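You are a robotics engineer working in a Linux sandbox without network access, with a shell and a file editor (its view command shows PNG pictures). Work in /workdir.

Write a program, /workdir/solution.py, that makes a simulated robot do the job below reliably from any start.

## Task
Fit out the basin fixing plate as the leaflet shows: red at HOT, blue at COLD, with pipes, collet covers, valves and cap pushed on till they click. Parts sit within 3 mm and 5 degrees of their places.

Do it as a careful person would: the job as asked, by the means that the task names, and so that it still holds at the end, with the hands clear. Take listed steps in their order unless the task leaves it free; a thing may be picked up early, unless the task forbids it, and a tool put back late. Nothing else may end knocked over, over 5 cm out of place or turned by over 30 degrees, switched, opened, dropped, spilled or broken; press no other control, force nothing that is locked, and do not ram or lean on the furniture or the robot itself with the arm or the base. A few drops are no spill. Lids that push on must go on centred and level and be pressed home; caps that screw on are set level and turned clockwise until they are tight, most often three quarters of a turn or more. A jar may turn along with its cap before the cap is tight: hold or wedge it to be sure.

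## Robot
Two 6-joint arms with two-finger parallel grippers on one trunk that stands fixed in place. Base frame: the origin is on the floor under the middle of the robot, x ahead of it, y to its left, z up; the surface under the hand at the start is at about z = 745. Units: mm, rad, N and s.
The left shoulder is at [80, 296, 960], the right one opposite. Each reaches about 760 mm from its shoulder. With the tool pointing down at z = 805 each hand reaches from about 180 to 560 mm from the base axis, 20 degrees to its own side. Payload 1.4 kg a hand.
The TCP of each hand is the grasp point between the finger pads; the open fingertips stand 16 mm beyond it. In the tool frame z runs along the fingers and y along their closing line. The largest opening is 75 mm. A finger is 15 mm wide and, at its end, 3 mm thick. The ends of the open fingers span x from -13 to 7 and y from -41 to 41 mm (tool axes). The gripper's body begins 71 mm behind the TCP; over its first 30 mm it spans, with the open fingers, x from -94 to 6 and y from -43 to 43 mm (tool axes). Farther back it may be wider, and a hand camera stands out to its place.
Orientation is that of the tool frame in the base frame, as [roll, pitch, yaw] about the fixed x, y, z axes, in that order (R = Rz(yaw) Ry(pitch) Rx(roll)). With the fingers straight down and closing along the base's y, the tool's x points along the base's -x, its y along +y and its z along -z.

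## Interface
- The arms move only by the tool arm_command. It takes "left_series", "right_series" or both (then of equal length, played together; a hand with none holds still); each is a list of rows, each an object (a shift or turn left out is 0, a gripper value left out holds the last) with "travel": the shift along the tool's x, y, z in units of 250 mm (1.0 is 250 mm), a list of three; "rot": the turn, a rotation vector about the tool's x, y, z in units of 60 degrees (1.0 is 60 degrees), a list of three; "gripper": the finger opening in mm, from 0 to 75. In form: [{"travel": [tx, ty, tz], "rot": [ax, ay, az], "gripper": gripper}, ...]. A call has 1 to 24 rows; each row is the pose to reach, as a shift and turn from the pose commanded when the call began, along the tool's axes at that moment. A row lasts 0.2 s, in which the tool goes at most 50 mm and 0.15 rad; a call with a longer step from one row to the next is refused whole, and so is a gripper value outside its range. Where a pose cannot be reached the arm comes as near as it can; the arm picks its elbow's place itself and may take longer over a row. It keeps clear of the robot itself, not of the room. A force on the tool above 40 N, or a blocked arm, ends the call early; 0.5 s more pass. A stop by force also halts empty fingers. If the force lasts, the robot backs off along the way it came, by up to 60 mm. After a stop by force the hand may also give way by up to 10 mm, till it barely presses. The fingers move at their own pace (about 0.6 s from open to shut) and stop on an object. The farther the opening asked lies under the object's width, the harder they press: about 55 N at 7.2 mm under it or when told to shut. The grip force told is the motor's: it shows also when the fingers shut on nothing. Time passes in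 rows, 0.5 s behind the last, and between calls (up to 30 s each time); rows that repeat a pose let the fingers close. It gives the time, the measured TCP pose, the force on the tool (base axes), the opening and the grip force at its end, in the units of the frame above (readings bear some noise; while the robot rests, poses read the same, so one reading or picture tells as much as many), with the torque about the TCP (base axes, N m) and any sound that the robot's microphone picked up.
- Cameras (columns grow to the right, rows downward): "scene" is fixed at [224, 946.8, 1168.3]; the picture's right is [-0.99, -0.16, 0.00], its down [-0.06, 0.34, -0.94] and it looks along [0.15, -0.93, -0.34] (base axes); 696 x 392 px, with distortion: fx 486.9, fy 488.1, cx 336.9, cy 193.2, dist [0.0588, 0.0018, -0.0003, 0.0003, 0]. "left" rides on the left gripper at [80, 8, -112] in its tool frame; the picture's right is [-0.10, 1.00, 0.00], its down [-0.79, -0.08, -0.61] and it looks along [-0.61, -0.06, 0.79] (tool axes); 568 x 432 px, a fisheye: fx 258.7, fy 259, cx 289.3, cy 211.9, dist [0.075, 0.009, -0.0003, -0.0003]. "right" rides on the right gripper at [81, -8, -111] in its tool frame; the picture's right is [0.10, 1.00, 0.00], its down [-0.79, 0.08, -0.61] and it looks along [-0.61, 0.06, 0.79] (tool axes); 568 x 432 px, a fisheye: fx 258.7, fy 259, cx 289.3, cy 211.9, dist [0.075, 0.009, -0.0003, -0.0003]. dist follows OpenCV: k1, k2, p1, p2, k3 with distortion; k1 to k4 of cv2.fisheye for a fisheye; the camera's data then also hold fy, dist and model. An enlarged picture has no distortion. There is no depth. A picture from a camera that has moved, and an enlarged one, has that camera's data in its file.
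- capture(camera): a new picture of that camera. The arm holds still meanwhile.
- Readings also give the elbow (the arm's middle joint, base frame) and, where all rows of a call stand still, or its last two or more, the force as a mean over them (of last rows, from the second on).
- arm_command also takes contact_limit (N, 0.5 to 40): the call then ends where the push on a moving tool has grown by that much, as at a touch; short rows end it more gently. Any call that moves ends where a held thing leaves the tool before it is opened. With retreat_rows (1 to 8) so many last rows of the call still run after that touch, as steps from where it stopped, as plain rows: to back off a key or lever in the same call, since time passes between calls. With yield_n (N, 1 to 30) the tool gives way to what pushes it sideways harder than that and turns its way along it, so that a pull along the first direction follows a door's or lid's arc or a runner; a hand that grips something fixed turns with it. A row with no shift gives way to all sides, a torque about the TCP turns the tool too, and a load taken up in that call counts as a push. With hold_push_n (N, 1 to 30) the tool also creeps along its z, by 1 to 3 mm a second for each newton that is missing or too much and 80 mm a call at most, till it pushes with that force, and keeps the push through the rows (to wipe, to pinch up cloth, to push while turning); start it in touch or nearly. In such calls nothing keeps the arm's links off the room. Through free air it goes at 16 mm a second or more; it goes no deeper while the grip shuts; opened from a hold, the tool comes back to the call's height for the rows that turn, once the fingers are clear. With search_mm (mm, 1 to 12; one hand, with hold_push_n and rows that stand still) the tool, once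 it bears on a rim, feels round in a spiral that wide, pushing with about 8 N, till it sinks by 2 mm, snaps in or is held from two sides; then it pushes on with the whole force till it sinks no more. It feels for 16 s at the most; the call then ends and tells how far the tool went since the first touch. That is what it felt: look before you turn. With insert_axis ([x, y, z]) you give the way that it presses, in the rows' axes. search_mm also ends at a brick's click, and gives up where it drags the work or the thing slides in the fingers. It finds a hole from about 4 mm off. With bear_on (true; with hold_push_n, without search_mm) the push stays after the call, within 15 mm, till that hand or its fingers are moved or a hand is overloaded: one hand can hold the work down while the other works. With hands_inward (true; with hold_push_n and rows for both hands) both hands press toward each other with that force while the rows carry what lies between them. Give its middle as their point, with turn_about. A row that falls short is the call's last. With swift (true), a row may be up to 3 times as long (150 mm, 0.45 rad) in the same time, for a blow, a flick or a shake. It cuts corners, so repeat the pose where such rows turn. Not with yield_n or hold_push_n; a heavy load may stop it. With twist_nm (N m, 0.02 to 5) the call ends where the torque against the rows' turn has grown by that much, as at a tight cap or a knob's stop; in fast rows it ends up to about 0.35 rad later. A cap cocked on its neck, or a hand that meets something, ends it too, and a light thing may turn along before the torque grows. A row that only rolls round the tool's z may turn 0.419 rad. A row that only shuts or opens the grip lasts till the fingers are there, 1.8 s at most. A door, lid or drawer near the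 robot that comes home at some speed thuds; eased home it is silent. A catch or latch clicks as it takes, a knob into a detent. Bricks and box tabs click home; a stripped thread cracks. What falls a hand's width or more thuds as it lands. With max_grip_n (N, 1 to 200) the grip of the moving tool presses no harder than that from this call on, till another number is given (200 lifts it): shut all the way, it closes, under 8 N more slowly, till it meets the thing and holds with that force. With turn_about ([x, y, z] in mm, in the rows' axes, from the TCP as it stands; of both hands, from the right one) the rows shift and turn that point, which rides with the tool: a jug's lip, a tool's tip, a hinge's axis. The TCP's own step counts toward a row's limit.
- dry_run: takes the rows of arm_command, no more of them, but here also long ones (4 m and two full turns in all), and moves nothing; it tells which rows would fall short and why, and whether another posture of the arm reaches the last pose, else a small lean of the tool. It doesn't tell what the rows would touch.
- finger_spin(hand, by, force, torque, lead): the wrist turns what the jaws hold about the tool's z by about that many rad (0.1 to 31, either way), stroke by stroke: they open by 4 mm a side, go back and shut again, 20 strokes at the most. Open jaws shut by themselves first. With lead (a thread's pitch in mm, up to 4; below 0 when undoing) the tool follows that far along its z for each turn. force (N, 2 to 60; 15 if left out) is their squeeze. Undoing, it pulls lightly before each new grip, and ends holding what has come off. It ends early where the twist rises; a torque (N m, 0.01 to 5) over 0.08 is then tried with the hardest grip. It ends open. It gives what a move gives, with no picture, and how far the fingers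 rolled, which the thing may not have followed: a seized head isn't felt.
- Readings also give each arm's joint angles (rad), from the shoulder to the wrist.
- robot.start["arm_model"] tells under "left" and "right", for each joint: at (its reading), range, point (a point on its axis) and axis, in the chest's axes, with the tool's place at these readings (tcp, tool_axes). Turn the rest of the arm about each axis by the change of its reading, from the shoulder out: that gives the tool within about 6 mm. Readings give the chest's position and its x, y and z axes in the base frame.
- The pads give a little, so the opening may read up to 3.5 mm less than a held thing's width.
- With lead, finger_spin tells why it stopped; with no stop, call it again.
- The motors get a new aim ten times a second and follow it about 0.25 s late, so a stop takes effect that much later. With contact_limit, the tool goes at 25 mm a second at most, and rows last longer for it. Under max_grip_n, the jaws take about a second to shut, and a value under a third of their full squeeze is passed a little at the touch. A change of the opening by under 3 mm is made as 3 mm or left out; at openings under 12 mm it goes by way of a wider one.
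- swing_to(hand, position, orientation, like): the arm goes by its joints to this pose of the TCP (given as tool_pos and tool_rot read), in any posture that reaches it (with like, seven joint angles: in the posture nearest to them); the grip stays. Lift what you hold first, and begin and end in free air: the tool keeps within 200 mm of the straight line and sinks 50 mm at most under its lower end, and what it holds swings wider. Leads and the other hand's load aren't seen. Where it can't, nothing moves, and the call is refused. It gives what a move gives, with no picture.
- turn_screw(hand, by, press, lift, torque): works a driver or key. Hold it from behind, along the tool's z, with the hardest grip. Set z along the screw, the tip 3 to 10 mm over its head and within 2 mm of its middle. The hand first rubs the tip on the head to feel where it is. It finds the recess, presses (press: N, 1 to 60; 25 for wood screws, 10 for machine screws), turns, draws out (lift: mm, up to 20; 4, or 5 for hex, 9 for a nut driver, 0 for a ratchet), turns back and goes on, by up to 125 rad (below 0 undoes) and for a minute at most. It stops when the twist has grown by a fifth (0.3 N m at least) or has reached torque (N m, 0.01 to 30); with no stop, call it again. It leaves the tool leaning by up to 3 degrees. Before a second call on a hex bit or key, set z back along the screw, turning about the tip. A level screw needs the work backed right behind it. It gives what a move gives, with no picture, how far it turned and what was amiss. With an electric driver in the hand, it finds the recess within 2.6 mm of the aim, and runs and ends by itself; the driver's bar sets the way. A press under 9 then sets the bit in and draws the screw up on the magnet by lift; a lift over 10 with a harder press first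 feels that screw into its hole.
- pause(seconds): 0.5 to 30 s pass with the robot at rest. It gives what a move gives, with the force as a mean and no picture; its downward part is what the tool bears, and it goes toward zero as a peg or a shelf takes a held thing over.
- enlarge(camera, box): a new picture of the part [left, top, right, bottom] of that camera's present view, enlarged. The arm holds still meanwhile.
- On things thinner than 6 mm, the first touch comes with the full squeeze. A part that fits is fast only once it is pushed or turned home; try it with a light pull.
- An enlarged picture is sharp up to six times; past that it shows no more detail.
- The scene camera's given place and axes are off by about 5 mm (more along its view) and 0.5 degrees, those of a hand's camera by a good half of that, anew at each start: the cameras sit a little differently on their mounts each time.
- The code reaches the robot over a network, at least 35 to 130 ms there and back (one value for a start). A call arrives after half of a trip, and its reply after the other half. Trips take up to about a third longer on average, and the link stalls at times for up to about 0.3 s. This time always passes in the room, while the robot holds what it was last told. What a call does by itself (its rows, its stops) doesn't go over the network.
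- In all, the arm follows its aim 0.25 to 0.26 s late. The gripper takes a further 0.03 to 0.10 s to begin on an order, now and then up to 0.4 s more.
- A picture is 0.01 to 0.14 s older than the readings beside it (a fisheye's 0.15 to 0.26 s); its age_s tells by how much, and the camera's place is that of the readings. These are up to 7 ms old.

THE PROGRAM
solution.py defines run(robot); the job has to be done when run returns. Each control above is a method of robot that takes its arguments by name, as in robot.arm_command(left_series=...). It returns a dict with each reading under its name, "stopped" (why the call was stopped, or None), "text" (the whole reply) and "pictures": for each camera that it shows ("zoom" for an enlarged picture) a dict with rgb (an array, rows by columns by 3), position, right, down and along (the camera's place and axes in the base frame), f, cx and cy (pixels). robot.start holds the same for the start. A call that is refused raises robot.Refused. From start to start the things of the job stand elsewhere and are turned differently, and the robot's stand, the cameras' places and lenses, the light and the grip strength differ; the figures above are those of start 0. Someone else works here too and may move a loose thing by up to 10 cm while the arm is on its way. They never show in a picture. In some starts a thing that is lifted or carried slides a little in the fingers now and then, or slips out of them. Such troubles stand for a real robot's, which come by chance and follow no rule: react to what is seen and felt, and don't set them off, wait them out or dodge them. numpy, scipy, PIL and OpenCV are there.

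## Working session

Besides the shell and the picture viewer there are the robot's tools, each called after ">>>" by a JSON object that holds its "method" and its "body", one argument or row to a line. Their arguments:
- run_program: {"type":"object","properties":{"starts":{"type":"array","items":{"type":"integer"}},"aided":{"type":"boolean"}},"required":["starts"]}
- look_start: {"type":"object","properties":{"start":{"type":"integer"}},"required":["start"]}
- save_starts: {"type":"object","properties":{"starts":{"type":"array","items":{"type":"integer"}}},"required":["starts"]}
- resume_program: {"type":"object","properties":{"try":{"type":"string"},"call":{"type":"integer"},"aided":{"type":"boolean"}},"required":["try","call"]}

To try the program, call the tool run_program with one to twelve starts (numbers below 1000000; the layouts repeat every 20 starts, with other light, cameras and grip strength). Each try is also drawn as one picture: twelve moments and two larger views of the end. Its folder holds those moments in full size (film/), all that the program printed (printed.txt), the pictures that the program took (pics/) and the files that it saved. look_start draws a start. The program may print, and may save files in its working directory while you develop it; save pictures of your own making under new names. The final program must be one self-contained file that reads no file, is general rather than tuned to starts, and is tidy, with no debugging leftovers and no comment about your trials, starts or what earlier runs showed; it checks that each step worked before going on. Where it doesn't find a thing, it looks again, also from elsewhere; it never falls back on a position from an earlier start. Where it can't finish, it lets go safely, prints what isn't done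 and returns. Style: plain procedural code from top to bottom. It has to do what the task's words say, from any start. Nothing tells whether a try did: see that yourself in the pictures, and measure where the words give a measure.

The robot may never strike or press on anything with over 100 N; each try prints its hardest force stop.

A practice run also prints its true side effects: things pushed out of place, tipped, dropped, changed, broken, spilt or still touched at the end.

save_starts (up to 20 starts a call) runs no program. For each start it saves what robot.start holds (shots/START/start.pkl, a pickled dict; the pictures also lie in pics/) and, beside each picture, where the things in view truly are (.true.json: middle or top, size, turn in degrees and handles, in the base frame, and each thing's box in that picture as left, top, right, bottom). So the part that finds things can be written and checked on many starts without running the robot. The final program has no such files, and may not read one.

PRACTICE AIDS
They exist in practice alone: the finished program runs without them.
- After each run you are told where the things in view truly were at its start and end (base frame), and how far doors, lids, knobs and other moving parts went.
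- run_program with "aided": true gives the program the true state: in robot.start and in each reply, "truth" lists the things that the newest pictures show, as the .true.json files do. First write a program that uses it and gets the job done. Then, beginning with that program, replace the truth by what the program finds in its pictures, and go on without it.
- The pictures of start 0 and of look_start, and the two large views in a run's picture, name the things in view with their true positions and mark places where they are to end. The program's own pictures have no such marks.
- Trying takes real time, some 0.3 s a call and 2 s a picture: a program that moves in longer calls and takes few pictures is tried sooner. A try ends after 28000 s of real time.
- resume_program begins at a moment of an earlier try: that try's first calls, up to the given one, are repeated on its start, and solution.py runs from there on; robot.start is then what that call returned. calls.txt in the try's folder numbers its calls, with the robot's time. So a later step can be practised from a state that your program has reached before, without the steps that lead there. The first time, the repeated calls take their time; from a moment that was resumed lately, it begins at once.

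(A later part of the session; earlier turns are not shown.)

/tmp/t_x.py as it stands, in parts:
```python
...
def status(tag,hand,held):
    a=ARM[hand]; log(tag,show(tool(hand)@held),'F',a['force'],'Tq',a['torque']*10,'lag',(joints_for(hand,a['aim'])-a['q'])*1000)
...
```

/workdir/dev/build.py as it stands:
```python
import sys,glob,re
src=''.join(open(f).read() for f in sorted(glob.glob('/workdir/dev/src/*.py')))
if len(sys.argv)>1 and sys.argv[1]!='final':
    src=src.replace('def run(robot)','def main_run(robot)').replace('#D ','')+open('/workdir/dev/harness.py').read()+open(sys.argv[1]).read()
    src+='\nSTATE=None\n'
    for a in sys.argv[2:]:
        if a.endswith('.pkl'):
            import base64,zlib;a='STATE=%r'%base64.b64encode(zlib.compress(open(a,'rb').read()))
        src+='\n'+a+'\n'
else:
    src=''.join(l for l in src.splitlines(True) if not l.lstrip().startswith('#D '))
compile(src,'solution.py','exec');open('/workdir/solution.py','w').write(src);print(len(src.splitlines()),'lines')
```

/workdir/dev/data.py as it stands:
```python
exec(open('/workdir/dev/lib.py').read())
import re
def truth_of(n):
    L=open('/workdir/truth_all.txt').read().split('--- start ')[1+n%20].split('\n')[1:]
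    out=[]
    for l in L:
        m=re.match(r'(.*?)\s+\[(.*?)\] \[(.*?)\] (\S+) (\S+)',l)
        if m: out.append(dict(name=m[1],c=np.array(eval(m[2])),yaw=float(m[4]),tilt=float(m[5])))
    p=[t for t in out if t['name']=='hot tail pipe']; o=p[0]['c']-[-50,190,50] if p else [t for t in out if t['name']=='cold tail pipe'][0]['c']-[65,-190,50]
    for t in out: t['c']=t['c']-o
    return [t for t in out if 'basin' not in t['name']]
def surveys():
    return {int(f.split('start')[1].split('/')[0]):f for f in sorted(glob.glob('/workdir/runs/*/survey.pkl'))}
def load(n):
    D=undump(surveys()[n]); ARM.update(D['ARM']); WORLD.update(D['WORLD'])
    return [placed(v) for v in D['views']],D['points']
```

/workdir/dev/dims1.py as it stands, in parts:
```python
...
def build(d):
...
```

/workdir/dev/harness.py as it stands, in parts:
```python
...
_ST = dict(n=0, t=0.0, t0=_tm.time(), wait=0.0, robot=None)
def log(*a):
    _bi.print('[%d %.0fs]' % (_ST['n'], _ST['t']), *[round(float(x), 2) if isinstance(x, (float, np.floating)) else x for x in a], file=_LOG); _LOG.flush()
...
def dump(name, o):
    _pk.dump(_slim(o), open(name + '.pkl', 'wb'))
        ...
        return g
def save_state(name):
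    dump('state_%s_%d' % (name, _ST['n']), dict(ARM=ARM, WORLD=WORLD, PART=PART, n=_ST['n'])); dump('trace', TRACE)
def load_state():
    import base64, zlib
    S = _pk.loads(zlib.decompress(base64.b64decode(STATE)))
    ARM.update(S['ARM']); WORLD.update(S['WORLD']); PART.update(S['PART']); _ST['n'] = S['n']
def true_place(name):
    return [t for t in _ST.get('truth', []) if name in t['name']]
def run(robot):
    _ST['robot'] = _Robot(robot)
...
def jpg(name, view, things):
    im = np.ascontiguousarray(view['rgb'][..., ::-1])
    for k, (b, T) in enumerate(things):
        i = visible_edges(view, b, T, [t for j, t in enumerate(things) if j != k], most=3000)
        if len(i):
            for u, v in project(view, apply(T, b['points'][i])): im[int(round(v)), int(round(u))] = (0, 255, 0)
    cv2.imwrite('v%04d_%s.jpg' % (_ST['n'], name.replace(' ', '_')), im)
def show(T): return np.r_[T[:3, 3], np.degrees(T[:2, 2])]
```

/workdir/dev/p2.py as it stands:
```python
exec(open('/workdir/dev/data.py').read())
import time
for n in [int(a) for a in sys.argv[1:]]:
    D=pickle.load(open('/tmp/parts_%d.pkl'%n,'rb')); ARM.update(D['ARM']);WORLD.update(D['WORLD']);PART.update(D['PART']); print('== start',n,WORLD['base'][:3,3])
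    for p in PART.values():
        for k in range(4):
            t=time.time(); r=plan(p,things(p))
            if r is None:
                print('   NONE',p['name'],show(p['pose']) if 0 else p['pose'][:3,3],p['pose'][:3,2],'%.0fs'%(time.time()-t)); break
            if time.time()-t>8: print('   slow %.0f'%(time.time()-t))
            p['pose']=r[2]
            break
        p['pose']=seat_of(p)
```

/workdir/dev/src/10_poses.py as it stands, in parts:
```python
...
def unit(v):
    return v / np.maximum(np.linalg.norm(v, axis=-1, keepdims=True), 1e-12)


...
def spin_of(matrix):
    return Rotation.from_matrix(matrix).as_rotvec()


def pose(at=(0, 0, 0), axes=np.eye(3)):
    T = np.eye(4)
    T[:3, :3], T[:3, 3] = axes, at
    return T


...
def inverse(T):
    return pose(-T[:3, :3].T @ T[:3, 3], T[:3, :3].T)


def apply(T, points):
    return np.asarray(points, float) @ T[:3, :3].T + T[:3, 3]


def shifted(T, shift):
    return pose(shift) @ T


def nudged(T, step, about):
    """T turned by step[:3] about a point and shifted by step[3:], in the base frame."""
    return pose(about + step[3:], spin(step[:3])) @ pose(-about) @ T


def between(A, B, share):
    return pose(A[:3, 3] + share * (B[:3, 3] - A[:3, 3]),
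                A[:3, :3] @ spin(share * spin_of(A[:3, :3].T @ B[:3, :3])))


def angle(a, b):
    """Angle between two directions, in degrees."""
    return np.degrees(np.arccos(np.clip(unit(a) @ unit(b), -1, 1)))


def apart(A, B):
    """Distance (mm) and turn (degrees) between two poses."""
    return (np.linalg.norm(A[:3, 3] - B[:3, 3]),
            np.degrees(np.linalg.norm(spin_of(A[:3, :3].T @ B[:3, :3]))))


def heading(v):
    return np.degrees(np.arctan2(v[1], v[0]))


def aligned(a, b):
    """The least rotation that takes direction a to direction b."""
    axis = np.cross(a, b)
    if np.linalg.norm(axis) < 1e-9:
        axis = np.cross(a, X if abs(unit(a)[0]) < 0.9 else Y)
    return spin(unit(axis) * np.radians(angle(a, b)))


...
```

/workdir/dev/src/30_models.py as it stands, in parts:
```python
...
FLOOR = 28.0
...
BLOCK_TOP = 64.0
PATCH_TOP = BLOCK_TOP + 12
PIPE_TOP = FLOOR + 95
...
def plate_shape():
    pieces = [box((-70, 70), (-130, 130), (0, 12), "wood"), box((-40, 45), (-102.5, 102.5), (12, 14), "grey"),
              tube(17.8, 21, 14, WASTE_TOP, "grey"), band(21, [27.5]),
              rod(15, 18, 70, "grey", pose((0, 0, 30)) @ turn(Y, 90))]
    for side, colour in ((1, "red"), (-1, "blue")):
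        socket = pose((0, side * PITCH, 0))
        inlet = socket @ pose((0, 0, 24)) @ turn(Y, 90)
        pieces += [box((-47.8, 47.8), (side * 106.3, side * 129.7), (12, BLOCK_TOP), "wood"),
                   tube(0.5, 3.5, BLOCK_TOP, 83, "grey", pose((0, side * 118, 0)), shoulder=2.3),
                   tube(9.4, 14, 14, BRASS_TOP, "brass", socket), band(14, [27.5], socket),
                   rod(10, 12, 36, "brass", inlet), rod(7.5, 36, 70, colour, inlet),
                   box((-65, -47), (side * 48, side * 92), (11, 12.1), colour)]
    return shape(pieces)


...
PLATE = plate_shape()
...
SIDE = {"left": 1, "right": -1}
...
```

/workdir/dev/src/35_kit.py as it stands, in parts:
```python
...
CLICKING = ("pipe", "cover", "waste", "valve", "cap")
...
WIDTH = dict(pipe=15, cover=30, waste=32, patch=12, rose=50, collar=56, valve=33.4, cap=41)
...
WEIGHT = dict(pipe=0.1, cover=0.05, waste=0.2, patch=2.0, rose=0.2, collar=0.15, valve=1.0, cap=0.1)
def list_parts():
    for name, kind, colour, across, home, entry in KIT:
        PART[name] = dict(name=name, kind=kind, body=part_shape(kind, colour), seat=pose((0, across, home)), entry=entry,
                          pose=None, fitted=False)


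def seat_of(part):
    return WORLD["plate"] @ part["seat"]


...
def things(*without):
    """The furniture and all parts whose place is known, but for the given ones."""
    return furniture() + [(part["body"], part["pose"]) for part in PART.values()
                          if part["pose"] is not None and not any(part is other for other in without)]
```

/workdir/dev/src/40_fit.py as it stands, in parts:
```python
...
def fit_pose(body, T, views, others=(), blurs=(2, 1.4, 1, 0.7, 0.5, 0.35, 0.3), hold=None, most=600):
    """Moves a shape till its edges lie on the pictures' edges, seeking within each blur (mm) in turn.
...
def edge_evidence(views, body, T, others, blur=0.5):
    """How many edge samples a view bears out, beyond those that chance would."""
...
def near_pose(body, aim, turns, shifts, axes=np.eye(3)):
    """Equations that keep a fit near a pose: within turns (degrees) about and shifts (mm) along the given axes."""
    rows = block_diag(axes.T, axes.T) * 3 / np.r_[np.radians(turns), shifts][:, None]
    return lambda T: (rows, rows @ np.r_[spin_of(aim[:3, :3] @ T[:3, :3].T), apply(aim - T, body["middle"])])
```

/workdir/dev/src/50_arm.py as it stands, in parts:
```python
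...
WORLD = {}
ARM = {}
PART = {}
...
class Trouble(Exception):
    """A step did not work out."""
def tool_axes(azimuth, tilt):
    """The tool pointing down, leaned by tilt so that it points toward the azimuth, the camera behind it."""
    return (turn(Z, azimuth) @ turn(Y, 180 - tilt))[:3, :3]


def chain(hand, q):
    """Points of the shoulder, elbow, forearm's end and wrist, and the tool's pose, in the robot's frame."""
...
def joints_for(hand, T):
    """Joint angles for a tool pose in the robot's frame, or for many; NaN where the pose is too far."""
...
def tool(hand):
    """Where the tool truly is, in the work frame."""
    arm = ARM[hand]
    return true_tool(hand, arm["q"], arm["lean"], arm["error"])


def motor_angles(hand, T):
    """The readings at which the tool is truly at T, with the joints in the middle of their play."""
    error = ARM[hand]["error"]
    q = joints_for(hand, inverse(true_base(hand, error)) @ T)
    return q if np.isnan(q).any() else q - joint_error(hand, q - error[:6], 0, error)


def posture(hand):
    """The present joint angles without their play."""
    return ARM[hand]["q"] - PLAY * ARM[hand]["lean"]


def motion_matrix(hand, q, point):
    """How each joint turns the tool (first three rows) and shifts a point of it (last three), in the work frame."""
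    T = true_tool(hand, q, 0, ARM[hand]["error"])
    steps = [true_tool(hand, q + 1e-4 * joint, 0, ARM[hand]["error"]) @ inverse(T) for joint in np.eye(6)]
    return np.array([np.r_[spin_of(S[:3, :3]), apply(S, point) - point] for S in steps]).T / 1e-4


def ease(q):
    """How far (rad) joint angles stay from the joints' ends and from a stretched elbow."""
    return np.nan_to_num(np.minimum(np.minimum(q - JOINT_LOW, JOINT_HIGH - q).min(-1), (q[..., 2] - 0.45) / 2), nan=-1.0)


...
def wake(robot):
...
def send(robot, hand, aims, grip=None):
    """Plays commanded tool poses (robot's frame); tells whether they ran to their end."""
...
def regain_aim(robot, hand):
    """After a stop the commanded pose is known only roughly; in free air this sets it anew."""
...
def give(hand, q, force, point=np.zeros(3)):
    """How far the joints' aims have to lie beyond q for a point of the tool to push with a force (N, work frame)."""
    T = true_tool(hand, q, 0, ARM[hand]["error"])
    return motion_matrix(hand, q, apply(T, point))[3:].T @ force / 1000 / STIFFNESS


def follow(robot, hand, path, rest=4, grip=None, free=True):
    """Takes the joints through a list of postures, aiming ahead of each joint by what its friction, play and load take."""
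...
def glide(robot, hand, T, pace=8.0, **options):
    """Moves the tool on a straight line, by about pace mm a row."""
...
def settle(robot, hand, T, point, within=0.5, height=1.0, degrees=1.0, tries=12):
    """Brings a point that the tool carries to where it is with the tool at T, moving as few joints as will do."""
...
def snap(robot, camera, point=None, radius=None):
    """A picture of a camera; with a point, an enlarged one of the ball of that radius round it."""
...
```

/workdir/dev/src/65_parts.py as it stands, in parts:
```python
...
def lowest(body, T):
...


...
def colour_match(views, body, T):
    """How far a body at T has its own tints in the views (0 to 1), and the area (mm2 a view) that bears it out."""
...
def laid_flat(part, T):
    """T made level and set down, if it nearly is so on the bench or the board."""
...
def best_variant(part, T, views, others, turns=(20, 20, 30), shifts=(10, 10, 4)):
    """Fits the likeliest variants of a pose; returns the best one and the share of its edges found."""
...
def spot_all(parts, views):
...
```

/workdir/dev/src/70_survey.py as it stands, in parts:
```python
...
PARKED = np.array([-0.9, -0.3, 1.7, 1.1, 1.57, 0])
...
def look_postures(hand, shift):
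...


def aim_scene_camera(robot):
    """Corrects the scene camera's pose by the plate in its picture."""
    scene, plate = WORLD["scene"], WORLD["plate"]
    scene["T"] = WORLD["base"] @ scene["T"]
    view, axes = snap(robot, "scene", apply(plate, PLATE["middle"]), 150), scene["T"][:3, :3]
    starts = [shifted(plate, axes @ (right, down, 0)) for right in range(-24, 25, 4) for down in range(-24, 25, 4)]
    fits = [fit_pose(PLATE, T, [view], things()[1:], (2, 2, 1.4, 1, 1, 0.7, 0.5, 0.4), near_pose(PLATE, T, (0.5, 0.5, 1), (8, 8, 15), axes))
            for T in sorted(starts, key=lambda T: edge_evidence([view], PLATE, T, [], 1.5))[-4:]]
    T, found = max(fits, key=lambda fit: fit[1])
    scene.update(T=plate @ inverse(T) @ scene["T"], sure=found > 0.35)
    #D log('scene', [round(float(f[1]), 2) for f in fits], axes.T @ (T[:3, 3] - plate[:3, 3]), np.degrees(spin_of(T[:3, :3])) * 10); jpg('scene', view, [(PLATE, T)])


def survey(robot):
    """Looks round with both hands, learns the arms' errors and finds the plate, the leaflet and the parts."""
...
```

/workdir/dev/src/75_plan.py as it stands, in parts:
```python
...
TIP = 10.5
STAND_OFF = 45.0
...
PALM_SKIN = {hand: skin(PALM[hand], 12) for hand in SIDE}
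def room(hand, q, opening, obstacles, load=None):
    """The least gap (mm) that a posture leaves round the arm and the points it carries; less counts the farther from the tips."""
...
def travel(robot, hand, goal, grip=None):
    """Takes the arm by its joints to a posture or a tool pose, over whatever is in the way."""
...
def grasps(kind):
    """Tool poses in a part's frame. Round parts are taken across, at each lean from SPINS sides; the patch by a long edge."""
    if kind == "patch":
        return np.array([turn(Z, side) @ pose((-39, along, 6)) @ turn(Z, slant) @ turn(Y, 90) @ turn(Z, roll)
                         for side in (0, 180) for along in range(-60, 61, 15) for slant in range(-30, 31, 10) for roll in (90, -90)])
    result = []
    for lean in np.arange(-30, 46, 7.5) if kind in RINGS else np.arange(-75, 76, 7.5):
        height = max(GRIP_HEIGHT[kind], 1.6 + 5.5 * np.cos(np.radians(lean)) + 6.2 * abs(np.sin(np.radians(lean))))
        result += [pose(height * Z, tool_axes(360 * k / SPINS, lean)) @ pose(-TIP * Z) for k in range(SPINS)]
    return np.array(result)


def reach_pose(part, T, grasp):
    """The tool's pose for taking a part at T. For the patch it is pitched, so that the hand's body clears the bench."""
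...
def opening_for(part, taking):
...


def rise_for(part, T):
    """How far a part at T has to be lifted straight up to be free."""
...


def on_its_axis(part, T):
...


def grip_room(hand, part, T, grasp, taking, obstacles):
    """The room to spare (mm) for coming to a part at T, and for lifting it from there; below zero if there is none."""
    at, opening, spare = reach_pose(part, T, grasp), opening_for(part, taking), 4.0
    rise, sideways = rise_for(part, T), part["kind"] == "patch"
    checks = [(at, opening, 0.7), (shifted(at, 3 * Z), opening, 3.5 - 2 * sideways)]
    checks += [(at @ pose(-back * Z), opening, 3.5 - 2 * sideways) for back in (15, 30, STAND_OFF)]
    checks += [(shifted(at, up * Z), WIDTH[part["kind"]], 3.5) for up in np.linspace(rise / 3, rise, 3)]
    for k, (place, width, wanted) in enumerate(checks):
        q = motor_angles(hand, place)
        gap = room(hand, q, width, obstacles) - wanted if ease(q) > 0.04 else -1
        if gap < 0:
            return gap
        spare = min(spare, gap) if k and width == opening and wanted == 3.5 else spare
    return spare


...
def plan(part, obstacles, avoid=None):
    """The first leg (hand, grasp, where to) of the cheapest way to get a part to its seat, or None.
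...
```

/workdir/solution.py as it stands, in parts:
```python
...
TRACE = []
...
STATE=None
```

```bash
cd /workdir && python3 - <<'E'
s=open('dev/src/75_plan.py').read()
s=s.replace("np.arange(-75, 76, 7.5)","np.arange(-127.5, 128, 7.5)")
s=s.replace('''        gap = room(hand, q, width, obstacles) - wanted if ease(q) > 0.04 else -1''','''        itself = [(part["body"], T)] * (width == opening and not sideways)
        gap = room(hand, q, width, obstacles + itself) - wanted if ease(q) > 0.04 else -1''')
open('dev/src/75_plan.py','w').write(s)
s=open('dev/harness.py').read()
a=s.index('def save_state'); b=s.index('def true_place')
s=s[:a]+'''def save_state(name):
    dump('state_%s_%d' % (name.replace(' ', '_'), _ST['n']), dict(ARM={h: dict(a, part=a['part'] and a['part']['name']) for h, a in ARM.items()}, WORLD=WORLD, PART={k: {x: y for x, y in p.items() if x not in ('body', 'seat', 'entry')} for k, p in PART.items()}, n=_ST['n'])); dump('trace', TRACE)
def load_state(S=None):
    import base64, zlib
    S = S or _pk.loads(zlib.decompress(base64.b64decode(STATE)))
    ARM.update(S['ARM']); WORLD.update(S['WORLD']); list_parts(); _ST['n'] = S['n']
    for k, p in S['PART'].items(): PART[k].update(p)
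    for a in ARM.values(): a['part'] = a['part'] and PART[a['part']]
'''+s[b:]
s+='''def status(tag, hand):
    a = ARM[hand]; log('  ', tag, show(tool(hand) @ a['held']), 'F', a['force'], 'lag', (joints_for(hand, a['aim']) - a['q']) * 1000, 'w', a['opening'])
def jpgs(name, views, things_):
    for v in views: jpg(name + '_' + v['camera'], v, things_)
'''
open('dev/harness.py','w').write(s)
E
cat > dev/src/80_skills.py <<'E'


# ---------------------------------------------------------------- looking at parts

def look_twice(robot, hand, point, radius):
    """Enlarged pictures from the hand and, across its view, from the scene camera."""
    return [snap(robot, camera, point, radius) for camera in [hand] + ["scene"] * WORLD["scene"]["sure"]]


def confirm(robot, hand, part):
    """Takes a close look at a part; tells whether it still lies about where it was seen, and notes just where."""
    body, T, others = part["body"], part["pose"], things(part)
    point, radius = apply(T, body["middle"]), body["radius"] + 15
    upright = T[2, 2] > 0.9999
    views = [snap(robot, hand, point, radius)] if upright else look_twice(robot, hand, point, radius)
    lean, height = (1, 0.3) if upright else (5, 1.5)
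    T = fit_pose(body, T, views, others, (4, 3, 2, 2, 1.4), near_pose(body, T, (lean, lean, 15), (8, 8, height)))[0]
    T, found = best_variant(part, T, views, others, (lean, lean, 10), (5, 5, height))
    colours = colour_match(views[:1], body, T)[0]
    #D log('  confirm', part['name'], found, colours, show(T), 'moved', np.array(apart(T, part['pose']))); jpgs('confirm', views, [(body, T)])
    if found < 0.3 or colours < 0.25:
        return False
    part["pose"] = laid_flat(part, T)
    return True


def viewpoints(hand, point):
    """Postures from which the hand's camera shows a point from well above and from different sides."""
    result, obstacles = [], things()
    outward = heading(point - apply(WORLD["base"], (60, 300 * SIDE[hand], 0)))
    for swing in (0, 45, -45):
        for tilt in (-10, 10, 30, 50):
            T = pose(point, tool_axes(outward + swing, tilt))
            q = motor_angles(hand, shifted(T, 60 * Z) @ pose((-25, 0, -80)))
            if ease(q) > 0.1 and room(hand, q, 75, obstacles) > 25:
                result.append(q)
                break
    return result


def search(robot, part, near=None):
    """Finds a part anew: first round a point, then with both hands all over the bench."""
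    part["pose"], views = None, []
    hands = sorted(SIDE, key=lambda hand: 0 if near is None else -SIDE[hand] * apply(inverse(WORLD["base"]), near)[1])
    rounds = [] if near is None else [(hands[0], viewpoints(hands[0], near))]
    rounds += [(hand, look_postures(hand, shift)[first::2]) for first, shift in ((0, (0, 0, 40)), (1, (-20, 0, 40))) for hand in hands]
    for hand, postures in rounds:
        park_other(robot, hand)
        for q in postures:
            if room(hand, q, 75, things()) > 20:
                travel(robot, hand, q, grip=75)
                views.append(snap(robot, hand))
        if views:
            #D dump('search_%d' % _ST['n'], dict(views=views, name=part['name'])); save_state('search')
            spot_all([part], views)
        if part["pose"] is not None:
            return
    raise Trouble(f"the {part['name']} was not found")


def find_in_hand(hand, views):
    """Notes how the part lies in the fingers now; it may have slid."""
    arm, at = ARM[hand], tool(hand)
    body, T, flat = arm["part"]["body"], at @ arm["held"], arm["part"]["kind"] == "patch"
    axes = at[:3, :3] if flat else np.c_[np.cross(at[:3, 1], T[:3, 2]), at[:3, 1], T[:3, 2]]

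    def fit(start):
        hold = near_pose(body, start, (2.5, 6, 2.5) if flat else (1, 6, 6), (4, 2 if flat else 0.7, 4), axes)
        return fit_pose(body, start, views, things(), (3, 2, 1.4, 1, 0.7, 0.5, 0.35, 0.3), hold)

    slides = [nudged(T, np.r_[np.radians(swing) * axes[:, 1], axes @ (out, 0, down)], apply(at, TIP * Z))
              for swing in (-16, -8, 0, 8, 16) for out in (-4, 0, 4) for down in (-8, -4, 0, 4)]
    likeliest = max(slides, key=lambda start: edge_evidence(views, body, start, [], 1.2))
    fits = [fit(T), fit(likeliest)]
    new, found = fits[fits[1][1] > fits[0][1] + 0.03]
    #D log('  in hand', [round(float(f[1]), 2) for f in fits], 'shift', axes.T @ (new[:3, 3] - T[:3, 3]), 'turn', axes.T @ np.degrees(spin_of(new[:3, :3] @ T[:3, :3].T)))
    if found < 0.25:
        raise Trouble(f"the {arm['part']['name']} is not as expected in the fingers")
    arm["held"] = inverse(at) @ new


def find_seat(part, seat, views, carried):
    """The seat as these views show it, by the pipe that the part goes on or else by the plate."""
    below = [other for other in PART.values() if other["kind"] in ("pipe", "waste") and other["fitted"]
             and other["seat"][1, 3] == part["seat"][1, 3] and part["kind"] != "patch"]
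    body, T, lean = (below[0]["body"], below[0]["pose"], 0.5) if below else (PLATE, WORLD["plate"], 0.15)
    others = [thing for thing in things() if thing[0] is not body] + [carried]
    new, found = fit_pose(body, T, views, others, (1.4, 1, 0.7, 0.5, 0.35, 0.3), near_pose(body, T, (lean, lean, 0.15), (1, 1, 0.7)))
    #D log('  seat', found, show(new), 'moved', new[:3, 3] - T[:3, 3]); jpgs('hover', views, [(body, new), carried])
    if not below:
        return new @ inverse(T) @ seat
    return pose(apply(new, (seat[2, 3] - FLOOR) * Z), aligned(seat[:3, 2], new[:3, 2]) @ seat[:3, :3])


def is_home(robot, hand, part):
    """Looks where a part has come to lie, and tells whether that is its seat."""
    body, seat = part["body"], seat_of(part)
    views = look_twice(robot, hand, apply(part["pose"], body["middle"]), body["radius"] + 15)
    hold = near_pose(body, part["pose"], (2, 2, 5), (1.5, 1.5, 3))
    T, found = fit_pose(body, part["pose"], views, things(part), (3, 2, 1.4, 1, 0.7, 0.5, 0.35, 0.3), hold)
    part["pose"], local = T if found > 0.25 else None, inverse(seat) @ T
    twist = abs(heading(local[:3, 0])) if part["kind"] == "valve" else 0
    #D log('  home?', part['name'], found, show(local), 'twist', heading(local[:3, 0])); jpgs('home', views, [(body, T)])
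    return found > 0.25 and np.linalg.norm(local[:3, 3]) < 2.6 and angle(local[:3, 2], Z) < 4 and twist < 4


# ---------------------------------------------------------------- handling parts

HOVER = 12.0
TRIALS = [(0, 0), (0, 0), (0.9, 0), (-0.9, 0), (0, 0), (0, 0.9), (0, -0.9), (0, 0), (1.6, 0), (-1.6, 0), (0, 1.6), (0, -1.6)]


def park_other(robot, hand):
    for other in SIDE:
        if other != hand and abs(posture(other) - PARKED).max() > 0.15:
            travel(robot, other, PARKED)


def set_fingers(robot, hand, opening):
    send(robot, hand, [ARM[hand]["aim"]], grip=opening)


def as_gripped(part, held):
    """A part's pose in the tool's axes once the fingers have drawn it between their faces."""
    axis = held[:3, 2]
    wanted = np.sign(axis[1]) * Y if part["kind"] == "patch" else unit(axis * (1, 0, 1))
    held = nudged(held, np.r_[spin_of(aligned(axis, wanted)), 0, 0, 0], TIP * Z)
    return shifted(held, -apply(held, 6 * Z)[1] * Y)


def take(robot, hand, part, grasp):
    """Grips a part. Returns False, with the hand empty, if it lies otherwise than was planned for."""
    arm, planned = ARM[hand], reach_pose(part, part["pose"], grasp)
    park_other(robot, hand)
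    travel(robot, hand, planned @ pose(-STAND_OFF * Z), grip=opening_for(part, True))
    if not confirm(robot, hand, part):
        search(robot, part, apply(part["pose"], part["body"]["middle"]))
        return False
    target = reach_pose(part, part["pose"], grasp)
    if max(apart(planned, target)) > 15 or grip_room(hand, part, part["pose"], grasp, True, things(part)) < -0.7:
        return False
    tips = apply(target, TIP * Z)
    glide(robot, hand, target @ pose(-16 * Z))
    settle(robot, hand, target @ pose(-16 * Z), tips - 16 * target[:3, 2], 2.5, 2.5, 3, tries=3)
    glide(robot, hand, shifted(target, 0.7 * Z), pace=4)
    settle(robot, hand, target, tips, 1.3, 0.8, 2, tries=6)
    held = inverse(tool(hand)) @ part["pose"]
    #D log('  at grasp', (inverse(target) @ tool(hand) @ pose(TIP * Z))[:3, 3] - TIP * Z, apart(target, tool(hand))[1], arm['force'])
    if part["kind"] == "patch":
        set_fingers(robot, hand, 20)
        glide(robot, hand, shifted(tool(hand), 22 * Z), pace=4, grip=12, free=False)
    set_fingers(robot, hand, 0)
    if not -5 < arm["opening"] - WIDTH[part["kind"]] < 2:
        #D log('  bad grip', arm['opening'])
        near = apply(part["pose"], part["body"]["middle"])
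        let_go(robot, hand, opening_for(part, True))
        search(robot, part, near)
        return False
    arm.update(part=part, held=as_gripped(part, held), load=WEIGHT[part["kind"]])
    part["pose"] = None
    #D status('gripped', hand)
    return True


def let_go(robot, hand, opening):
    """Opens the fingers and draws them back; a part that they held is taken to stay where it is."""
    arm = ARM[hand]
    if arm["part"]:
        arm["part"]["pose"] = tool(hand) @ arm["held"]
    arm.update(part=None, held=None, load=0.0)
    set_fingers(robot, hand, opening)
    glide(robot, hand, tool(hand) @ pose(-STAND_OFF * Z), pace=6, free=False)
    if arm["astray"]:
        regain_aim(robot, hand)


def carry_over(robot, hand, goal):
    """Lifts the part in the hand and brings it above its goal."""
    arm = ARM[hand]
    glide(robot, hand, shifted(tool(hand), rise_for(arm["part"], tool(hand) @ arm["held"]) * Z), pace=6, free=False)
    #D status('lifted', hand)
    travel(robot, hand, shifted(goal, rise_for(arm["part"], goal) * Z) @ inverse(arm["held"]))


def set_down(robot, hand, goal):
    """Puts the part in the hand down at a stopover."""
    arm = ARM[hand]
    part = arm["part"]
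    middle = apply(goal, part["body"]["middle"])
    find_in_hand(hand, look_twice(robot, hand, apply(tool(hand) @ arm["held"], part["body"]["middle"]), part["body"]["radius"] + 15))
    above = shifted(goal, 4 * Z) @ inverse(arm["held"])
    glide(robot, hand, above, pace=6)
    settle(robot, hand, above, middle + 4 * Z, 4, 1.5, 1, tries=5)
    for _ in range(3):
        gap = lowest(part["body"], tool(hand) @ arm["held"]) - lowest(part["body"], goal)
        if gap > 0.3:
            glide(robot, hand, shifted(tool(hand), -(gap + 1) * Z), pace=2, free=False)
    #D status('set down', hand)
    let_go(robot, hand, opening_for(part, True))
    part["pose"] = shifted(goal, (apply(part["pose"], part["body"]["middle"]) - middle) * (1, 1, 0))


def thread(robot, hand, goal, entry, hover):
    """Starts the part in the hand into or over what it meets with its foot at that height; returns its seat as seen."""
    arm = ARM[hand]
    part, up = arm["part"], entry - goal[2, 3]
    for trial, offset in enumerate(TRIALS):
        if offset == (0, 0):
            above = goal @ pose((up + hover) * Z) @ inverse(arm["held"])
            glide(robot, hand, above, pace=5, free=not trial)
            settle(robot, hand, above, apply(goal, (up + hover) * Z), 2, 2, 2, tries=4)
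            body = part["body"]
            views = look_twice(robot, hand, apply(goal, (up + body["middle"][2]) * Z), max(body["radius"] + 15, 50))
            find_in_hand(hand, views)
            seat = find_seat(part, goal, views, (body, tool(hand) @ arm["held"]))
        else:
            glide(robot, hand, shifted(tool(hand), 5 * Z), pace=3, free=False)
        mouth = apply(seat, up * Z)
        stroke = motion_matrix(hand, posture(hand), mouth)[3:, 1]
        start = mouth + 2 * stroke / stroke[2] + (*offset, 0)
        settled = settle(robot, hand, pose(start, seat[:3, :3]) @ inverse(arm["held"]), start, 0.45, 0.9, 0.4 if part["kind"] == "patch" else 1.2)
        #D log('  settled', settled, (tool(hand) @ arm['held'])[:3, 3] - start)
        step = 11 / -stroke[2] * np.eye(6)[1]
        follow(robot, hand, [posture(hand) + step * share for share in np.linspace(0.2, 1, 5)], free=False)
        went = (tool(hand) @ arm["held"])[:3, 3] - mouth
        #D log('  stroke', trial, went); status('stroke', hand)
        if went[2] < -5 and np.hypot(*went[:2]) < 4:
            return seat
    raise Trouble(f"the {part['name']} does not go on")


def press(robot, hand, forces):
    """Pushes the part in the hand straight down with each force (N) in turn, till it clicks; then eases off."""
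    arm, clicks = ARM[hand], WORLD["clicks"]
    easy = arm["q"] + arm["drift"]
    for force in forces:
        aim = chain(hand, easy + give(hand, posture(hand), -force * Z, arm["held"][:3, 3]))[1]
        done = send(robot, hand, [between(arm["aim"], aim, share) for share in (0.33, 0.66, 1, 1, 1, 1)])
        #D status('press %d' % force, hand)
        if WORLD["clicks"] > clicks or not done:
            break
    send(robot, hand, [between(arm["aim"], chain(hand, easy)[1], share) for share in (0.33, 0.66, 1, 1, 1)])
    #D status('eased', hand)


def push_home(robot, hand, seat):
    """Slides the part in the hand down to its seat, presses it home and lets go."""
    arm = ARM[hand]
    part = arm["part"]
    for _ in range(3):
        glide(robot, hand, shifted(seat, -1 * Z) @ inverse(arm["held"]), pace=4, free=False)
        #D status('down', hand)
        if (tool(hand) @ arm["held"])[2, 3] < seat[2, 3] + (3.5 if part["kind"] in CLICKING else 1):
            break
        press(robot, hand, [5])
    if part["kind"] in CLICKING and not part["clicked"]():
        press(robot, hand, [10, 16, 22, 28, 34])
    let_go(robot, hand, opening_for(part, False))
E
python3 - <<'E'
s=open('/workdir/dev/src/80_skills.py').read()
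s=s.replace('''def push_home(robot, hand, seat):
    """Slides the part in the hand down to its seat, presses it home and lets go."""
    arm = ARM[hand]
    part = arm["part"]
''','''def push_home(robot, hand, seat):
    """Slides the part in the hand down to its seat, presses it home and lets go."""
    arm, clicks = ARM[hand], WORLD["clicks"]
    part = arm["part"]
''').replace('''    if part["kind"] in CLICKING and not part["clicked"]():
        press(robot, hand, [10, 16, 22, 28, 34])
''','''    if part["kind"] in CLICKING and WORLD["clicks"] == clicks:
        press(robot, hand, [10, 16, 22, 28, 34])
    part["clicked"] = WORLD["clicks"] > clicks
''')
open('/workdir/dev/src/80_skills.py','w').write(s)
s=open('/workdir/dev/src/35_kit.py').read()
s=s.replace("pose=None, fitted=False)","pose=None, clicked=False, fitted=False)")
open('/workdir/dev/src/35_kit.py','w').write(s)
E
cat > dev/src/90_job.py <<'E'


# ---------------------------------------------------------------- the job

def make_room(robot, part):
    """Moves aside a loose part that keeps the hand from this one."""
    loose = [other for other in PART.values() if other is not part and not other["fitted"] and other["pose"] is not None]
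    leg = plan(part, things(part, *loose))
    if leg is None:
        raise Trouble(f"no grip was found for the {part['name']}")
    hand, grasp, _ = leg
    at = reach_pose(part, part["pose"], grasp)
    way = np.vstack([apply(at @ pose(-back * Z), PALM_SKIN[hand]) for back in (-70, 0, STAND_OFF)])
    for other in sorted(loose, key=lambda other: grip_room(hand, part, part["pose"], grasp, True, [(other["body"], other["pose"])])):
        leg = plan(other, things(other), avoid=way[way[:, 2] < 90])
        if leg is not None:
            if take(robot, leg[0], other, leg[1]):
                carry_over(robot, leg[0], leg[2])
                set_down(robot, leg[0], leg[2])
            return
    raise Trouble(f"the {part['name']} cannot be got at")


def advance(robot, part):
    """Takes a part one leg of its way to its seat."""
    if part["pose"] is None:
        search(robot, part)
    leg = plan(part, things(part))
    if leg is None:
        return make_room(robot, part)
    hand, grasp, goal = leg
    started = on_its_axis(part, part["pose"])
    if not take(robot, hand, part, grasp):
        return
    if started:
        now = tool(hand) @ ARM[hand]["held"]
        seat = goal if part["kind"] in ("valve", "patch") else pose(goal[:3, 3], aligned(now[:3, 2], Z) @ now[:3, :3])
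    else:
        carry_over(robot, hand, goal)
        if not on_its_axis(part, goal):
            return set_down(robot, hand, goal)
        #D save_state('over ' + part['name'])
        seat = thread(robot, hand, goal, part["entry"], HOVER)
        if part["kind"] == "patch":
            seat = thread(robot, hand, goal, PIN_TOP, 5)
    push_home(robot, hand, seat)
    part["fitted"] = is_home(robot, hand, part) and (part["clicked"] or part["kind"] not in CLICKING)


def fit_all(robot):
    for part in PART.values():
        for _ in range(8):
            if not part["fitted"]:
                #D save_state(part['name'])
                advance(robot, part)
        #D log('====', part['name'], part['fitted'])
        if not part["fitted"]:
            raise Trouble(f"the {part['name']} could not be fitted")


def run(robot):
    wake(robot)
    list_parts()
    survey(robot)
    fit_all(robot)
E
sed -i 's/^PATCH_TOP = BLOCK_TOP + 12/PIN_TOP = 83.0\nPATCH_TOP = BLOCK_TOP + 12/; s/tube(0.5, 3.5, BLOCK_TOP, 83,/tube(0.5, 3.5, BLOCK_TOP, PIN_TOP,/' dev/src/30_models.py
cat > dev/t_all.py <<'E'
def dev_run(robot):
    if STATE: load_state()
    else: wake(robot); list_parts(); survey(robot)
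    for k in list(PART)[globals().get('UPTO', 99):]: PART[k]['fitted_skip'] = True
    try:
        for part in list(PART.values())[:globals().get('UPTO', 99)]:
            for _ in range(globals().get('LEGS', 6)):
                if not part['fitted']: save_state(part['name']); advance(robot, part)
            log('====', part['name'], part['fitted'])
            if not part['fitted']: break
    finally: save_state('end')
E
sed -i "s/^for n in \[int/for n in [int/; s/PART.update(D\['PART'\]); print/list_parts(); [PART[k].update(pose=p['pose']) for k,p in D['PART'].items()]; print/" dev/p2.py
python3 dev/p2.py 0 23 | cut -c1-200 | grep -E "waste|valve|patch|slow"; python3 dev/build.py dev/t_all.py UPTO=5 LEGS=4
```

```text
plan waste pipe 17.808331979316943 [('right', 112, ([-225, -485, 4], 90)), ('right', 75, ([-253, 94, -12], 0)), ('left', 23, 'seat')] spots 288
   slow 8
   NONE patch [ 60.25 290.89  17.87] [-0.01 -0.    1.  ] 6s
plan red valve 13.096472749617993 [('left', -90, ([-207, -17, 1], 85)), ('left', 45, 'seat')] spots 627
   slow 9
plan blue valve 7.381046033589429 [('right', -38, 'seat')] spots 627
   NONE waste pipe [  37.54 -319.07   13.39] [0.9  0.43 0.03] 5s
plan patch 5.146063438892149 [('left', 90, 'seat')] spots 3
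plan red valve 8.224045753799633 [('left', 60, ([-25, 291, 0], 0)), ('left', 30, 'seat')] spots 552
plan blue valve 11.291989487061022 [('right', 90, ([-100, -356, 13], 85)), ('right', -45, 'seat')] spots 602
1817 lines
```

```bash
cd /workdir
python3 dev/build.py dev/t_all.py UPTO=5 LEGS=4; wc -l dev/src/*; tail -5 solution.py
```

```text
1817 lines
   11 dev/src/00_head.py
   75 dev/src/10_poses.py
  120 dev/src/20_mesh.py
  108 dev/src/30_models.py
   41 dev/src/35_kit.py
  138 dev/src/40_fit.py
  274 dev/src/50_arm.py
  117 dev/src/55_calibrate.py
  120 dev/src/60_find.py
  153 dev/src/65_parts.py
   52 dev/src/70_survey.py
  209 dev/src/75_plan.py
  259 dev/src/80_skills.py
   65 dev/src/90_job.py
 1742 total
STATE=None

UPTO=5

LEGS=4
```

>>> {"method": "run_program", "body": {
  "starts": [0,1]
}}

```text
start 0: the program ran to its end; ended at 173 s after 64 calls; force stops 0; side effects: tails hot is still touched; picture: runs/014_start0/film.png
truly, at the start (base frame, mm): chrome pipe rose middle [493.0, 310.0, 763.0], turned -81.0 degrees; chrome pipe rose middle [408.0, 193.0, 763.0], turned -177.0 degrees; moisture board patch middle [590.0, 360.0, 779.0], turned -90.0 degrees; waste pipe collar middle [441.0, -110.0, 762.0], turned 96.0 degrees; hot tail pipe middle [480.0, 260.0, 807.0], turned -90.0 degrees; hot collet cover middle [461.0, -200.0, 762.0], turned -144.0 degrees; hot stop valve middle [347.0, 352.0, 763.0], turned -94.0 degrees; cold tail pipe middle [595.0, -120.0, 807.0], turned -90.0 degrees; cold collet cover middle [298.0, 201.0, 750.0], turned -66.0 degrees; cold stop valve middle [504.0, -308.0, 771.0], turned -58.0 degrees; waste tail pipe middle [608.0, -161.0, 773.0], turned -116.0 degrees; waste test cap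 middle [567.0, -249.0, 767.0], turned 144.0 degrees; basin fixing plate middle [530.0, 70.0, 798.0], turned -90.0 degrees; basin tails board middle [510.0, 70.0, 762.0], turned -90.0 degrees
truly, at the end (base frame, mm): chrome pipe rose middle [493.0, 310.0, 763.0], turned -81.0 degrees; chrome pipe rose middle [408.0, 193.0, 763.0], turned -177.0 degrees; moisture board patch middle [590.0, 360.0, 779.0], turned -90.0 degrees; waste pipe collar middle [441.0, -110.0, 762.0], turned 96.0 degrees; hot tail pipe middle [535.0, 138.0, 864.0], turned -97.0 degrees; hot collet cover middle [461.0, -200.0, 762.0], turned -144.0 degrees; hot stop valve middle [347.0, 352.0, 763.0], turned -94.0 degrees; cold tail pipe middle [595.0, -120.0, 807.0], turned -90.0 degrees; cold collet cover middle [298.0, 201.0, 750.0], turned -66.0 degrees; cold stop valve middle [504.0, -308.0, 771.0], turned -58.0 degrees; waste tail pipe middle [608.0, -161.0, 773.0], turned -116.0 degrees; waste test cap middle [567.0, -249.0, 767.0], turned 144.0 degrees; basin fixing plate middle [530.0, 70.0, 798.0], turned -90.0 degrees; basin tails board middle [510.0, 70.0, 762.0], turned -90.0 degrees; basin leaflet middle [773.0, 44.0, 878.0], turned -91.0 degrees
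ave_state(part['name']); advance(robot, part)
                                                     ~~~~~~~^^^^^^^^^^^^^
  File "solution.py", line 1720, in advance
    seat = thread(robot, hand, goal, part["entry"], HOVER)
  File "solution.py", line 1631, in thread
    views = look_twice(robot, hand, apply(goal, (up + body["middle"][2]) * Z), max(body["radius"] + 15, 50))
  File "solution.py", line 1425, in look_twice
    return [snap(robot, camera, point, radius) for camera in [hand] + ["scene"] * WORLD["scene"]["sure"]]
                                                                      ~~~~~~~~~~^~~~~~~~~~~~~~~~~~~~~~~~
TypeError: can't multiply sequence by non-int of type 'numpy.bool'

start 1: the program ran to its end; ended at 165 s after 60 calls; force stops 0; side effects: tails hot is still touched; picture: runs/014_start1/film.png
truly, at the start (base frame, mm): chrome pipe rose middle [512.0, 410.0, 763.0], turned -112.0 degrees; chrome pipe rose middle [305.0, -56.0, 751.0], turned 20.0 degrees; moisture board patch middle [590.0, 360.0, 779.0], turned -90.0 degrees; waste pipe collar middle [504.0, -352.0, 762.0], turned -78.0 degrees; hot tail pipe middle [480.0, 260.0, 807.0], turned -90.0 degrees; hot collet cover middle [286.0, -170.0, 750.0], turned -173.0 degrees; hot stop valve middle [328.0, 361.0, 759.0], turned 82.0 degrees; cold tail pipe middle [595.0, -120.0, 807.0], turned -90.0 degrees; cold collet cover middle [294.0, 114.0, 750.0], turned 73.0 degrees; cold stop valve middle [472.0, -291.0, 771.0], turned -119.0 degrees; waste tail pipe middle [580.0, -195.0, 802.0], turned -90.0 degrees; waste test cap middle [591.0, -318.0, 767.0], turned -85.0 degrees; basin fixing plate middle [530.0, 70.0, 798.0], turned -90.0 degrees; basin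 tails board middle [510.0, 70.0, 762.0], turned -90.0 degrees
truly, at the end (base frame, mm): chrome pipe rose middle [512.0, 410.0, 763.0], turned -112.0 degrees; chrome pipe rose middle [305.0, -56.0, 751.0], turned 20.0 degrees; moisture board patch middle [590.0, 360.0, 779.0], turned -90.0 degrees; waste pipe collar middle [504.0, -352.0, 762.0], turned -78.0 degrees; hot tail pipe middle [535.0, 138.0, 864.0], turned -111.0 degrees; hot collet cover middle [286.0, -170.0, 750.0], turned -173.0 degrees; hot stop valve middle [328.0, 361.0, 759.0], turned 82.0 degrees; cold tail pipe middle [595.0, -120.0, 807.0], turned -90.0 degrees; cold collet cover middle [294.0, 114.0, 750.0], turned 73.0 degrees; cold stop valve middle [472.0, -291.0, 771.0], turned -119.0 degrees; waste tail pipe middle [580.0, -195.0, 802.0], turned -90.0 degrees; waste test cap middle [591.0, -318.0, 767.0], turned -85.0 degrees; basin fixing plate middle [530.0, 70.0, 798.0], turned -90.0 degrees; basin tails board middle [510.0, 70.0, 762.0], turned -90.0 degrees; basin leaflet middle [794.0, 24.0, 878.0], turned -88.0 degrees
ave_state(part['name']); advance(robot, part)
                                                     ~~~~~~~^^^^^^^^^^^^^
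  File "solution.py", line 1720, in advance
    seat = thread(robot, hand, goal, part["entry"], HOVER)
  File "solution.py", line 1631, in thread
    views = look_twice(robot, hand, apply(goal, (up + body["middle"][2]) * Z), max(body["radius"] + 15, 50))
  File "solution.py", line 1425, in look_twice
    return [snap(robot, camera, point, radius) for camera in [hand] + ["scene"] * WORLD["scene"]["sure"]]
                                                                      ~~~~~~~~~~^~~~~~~~~~~~~~~~~~~~~~~~
TypeError: can't multiply sequence by non-int of type 'numpy.bool'
```

```bash
cd /workdir && sed -i 's/sure=found > 0.35)/sure=bool(found > 0.35))/' dev/src/70_survey.py && sed -i 's/\["scene"\] \* WORLD\["scene"\]\["sure"\]/["scene"] * int(WORLD["scene"]["sure"])/' dev/src/80_skills.py && grep -v -E "variants|spot |found " runs/014_start0/log.txt | cut -c1-200 | head -40; ls runs/014_start0 runs/014_start1 | grep -E "state|jpg"; python3 dev/build.py dev/t_all.py runs/014_start0/state_red_pipe_*.pkl UPTO=4 LEGS=3
```

```text
[48 104s] misfit 0.18
[48 104s] plate 0.16 0.59 [536.   65.7 749.9] [ 0.1  1.3 -0.5]
[48 104s] board [536.1  65.4 749.2] [ 0.   1.1 -0.4] plate [0.3 0.3 0. ] [-0.   0.  -0.1]
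[49 104s] scene [0.61, 0.61, 0.61, 0.61] [11.5 -3.4 -3.9] [-3.7 -5.6  2.3]
[49 104s] plan red pipe 3.87 [('left', 23, 'seat')] spots 2
[49 104s]    travel left (0, 0) 6.51 [25.1 25.1]
[51 145s]   confirm red pipe 0.68 0.79 [-52.3 191.3   6.    0.6  -0.1] moved [3.  6.8]
[52 147s]       settle 0 [ 0.  -0.8  0.3  3.7  0.9  1.9]
[53 149s]       settle 1 [-0.2  0.3 -0.  -1.   0.2  0.7]
[54 151s]       settle 0 [-0.   0.  -0.1  0.7  0.4 -1. ]
[55 153s]       settle 1 [-0.1  0.5  0.2 -1.6  0.4 -1.4]
[56 155s]       settle 2 [-0.2 -0.4  0.2  1.8  0.   0.7]
[57 157s]       settle 3 [-0.2 -0.3  0.2  1.3  0.1  0.6]
[58 159s]       settle 4 [-0.1  0.2  0.2 -0.7  0.3  0.4]
[58 159s]   at grasp [-0.5 -0.3  0.6] 0.32 [-4.7 -0.2  0.2]
[59 160s]    gripped [-52.3 191.2   6.    0.6  -0.2] F [-4.7  0.5  1.6] lag [ -2.5  11.2  -8.9 -13.7  -4.9  -5.1] w 13.9
[60 163s]    lifted [-53.1 191.3  43.5   1.   -0.2] F [ 0.8  0.3 -3.4] lag [ -1.6 -27.  -18.4  10.9  -2.7  -3.3] w 13.9
[60 163s]    travel left (0, 0.3) 5.16 [19.9 25.1]
[62 170s]       settle 0 [ 0.7  1.   0.1 -5.8  3.7 -5.9]
[63 171s]       settle 1 [-0.1  0.1 -0.1 -2.2  0.2 -0.5]
[64 173s]       settle 2 [-0.  -0.  -0.4 -1.8  0.4 -0.3]
[64 173s] ave_state(part['name']); advance(robot, part)
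                                                     ~~~~~~~^^^^^^^^^^^^^
  File "solution.py", line 1720, in advance
    seat = thread(robot, hand, goal, part["entry"], HOVER)
  File "solution.py", line 1631, in thread
    views = look_twice(robot, hand, apply(goal, (up + body["middle"][2]) * Z), max(body["radius"] + 15, 50))
  File "solution.py", line 1425, in look_twice
    return [snap(robot, camera, point, radius) for camera in [hand] + ["scene"] * WORLD["scene"]["sure"]]
                                                                      ~~~~~~~~~~^~~~~~~~~~~~~~~~~~~~~~~~
TypeError: can't multiply sequence by non-int of type 'numpy.bool'

[64 173s] real 172 s, waiting 131 s
state_end_64.pkl
state_over_red_pipe_61.pkl
state_red_pipe_49.pkl
v0049_scene.jpg
v0051_confirm_left.jpg
state_end_60.pkl
state_over_red_pipe_58.pkl
state_red_pipe_49.pkl
v0049_scene.jpg
v0051_confirm_left.jpg
1819 lines
```

```bash
cd /workdir && sed -i 's/upright = T\[2, 2\] > 0.9999$/upright = T[2, 2] > 1 - 1e-9/' dev/src/80_skills.py && python3 dev/build.py dev/t_all.py runs/014_start0/state_red_pipe_49.pkl UPTO=4 LEGS=3
```

```text
1819 lines
```

>>> {"method": "resume_program", "body": {
  "try": "014_start0",
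  "call": 49
}}

```text
start 0: the program ran to its end; ended at 143 s after 3 calls; force stops 0; side effects: none; picture: runs/015_start0/film.png
truly, at the start (base frame, mm): chrome pipe rose middle [493.0, 310.0, 763.0], turned -81.0 degrees; chrome pipe rose middle [408.0, 193.0, 763.0], turned -177.0 degrees; moisture board patch middle [590.0, 360.0, 779.0], turned -90.0 degrees; waste pipe collar middle [441.0, -110.0, 762.0], turned 96.0 degrees; hot tail pipe middle [480.0, 260.0, 807.0], turned -90.0 degrees; hot collet cover middle [461.0, -200.0, 762.0], turned -144.0 degrees; hot stop valve middle [347.0, 352.0, 763.0], turned -94.0 degrees; cold tail pipe middle [595.0, -120.0, 807.0], turned -90.0 degrees; cold collet cover middle [298.0, 201.0, 750.0], turned -66.0 degrees; cold stop valve middle [504.0, -308.0, 771.0], turned -58.0 degrees; waste tail pipe middle [608.0, -161.0, 773.0], turned -116.0 degrees; waste test cap middle [567.0, -249.0, 767.0], turned 144.0 degrees; basin fixing plate middle [530.0, 70.0, 798.0], turned -90.0 degrees; basin tails board middle [510.0, 70.0, 762.0], turned -90.0 degrees
truly, at the end (base frame, mm): chrome pipe rose middle [493.0, 310.0, 763.0], turned -81.0 degrees; chrome pipe rose middle [408.0, 193.0, 763.0], turned -177.0 degrees; moisture board patch middle [590.0, 360.0, 779.0], turned -90.0 degrees; waste pipe collar middle [441.0, -110.0, 762.0], turned 96.0 degrees; hot tail pipe middle [480.0, 260.0, 807.0], turned -90.0 degrees; hot collet cover middle [461.0, -200.0, 762.0], turned -144.0 degrees; hot stop valve middle [347.0, 352.0, 763.0], turned -94.0 degrees; cold tail pipe middle [595.0, -120.0, 807.0], turned -90.0 degrees; cold collet cover middle [298.0, 201.0, 750.0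], turned -66.0 degrees; cold stop valve middle [504.0, -308.0, 771.0], turned -58.0 degrees; waste tail pipe middle [608.0, -161.0, 773.0], turned -116.0 degrees; waste test cap middle [567.0, -249.0, 767.0], turned 144.0 degrees; basin fixing plate middle [530.0, 70.0, 798.0], turned -90.0 degrees; basin tails board middle [510.0, 70.0, 762.0], turned -90.0 degrees; basin leaflet middle [773.0, 44.0, 878.0], turned -91.0 degrees
ant
    for start in sorted(variants(part, T), key=worth)[-3:]]
                 ~~~~~~^^^^^^^^^^^^^^^^^^^^^^^^^^^^^^
  File "solution.py", line 1122, in worth
    return (edge_evidence(views, body, fit, others) + colour_match(views, body, fit)[1] / 20) * (1 - unlikely)
                                                      ~~~~~~~~~~~~^^^^^^^^^^^^^^^^^^
  File "solution.py", line 1097, in colour_match
    values, labels = tints(view)[inside], labels[inside]
                     ~~~~~^^^^^^
  File "solution.py", line 912, in tints
    a, b = (log_colours(view["rgb"]) - ARM[view["camera"]]["cast"]).transpose(2, 0, 1)
                                       ~~~^^^^^^^^^^^^^^^^
KeyError: 'scene'
```

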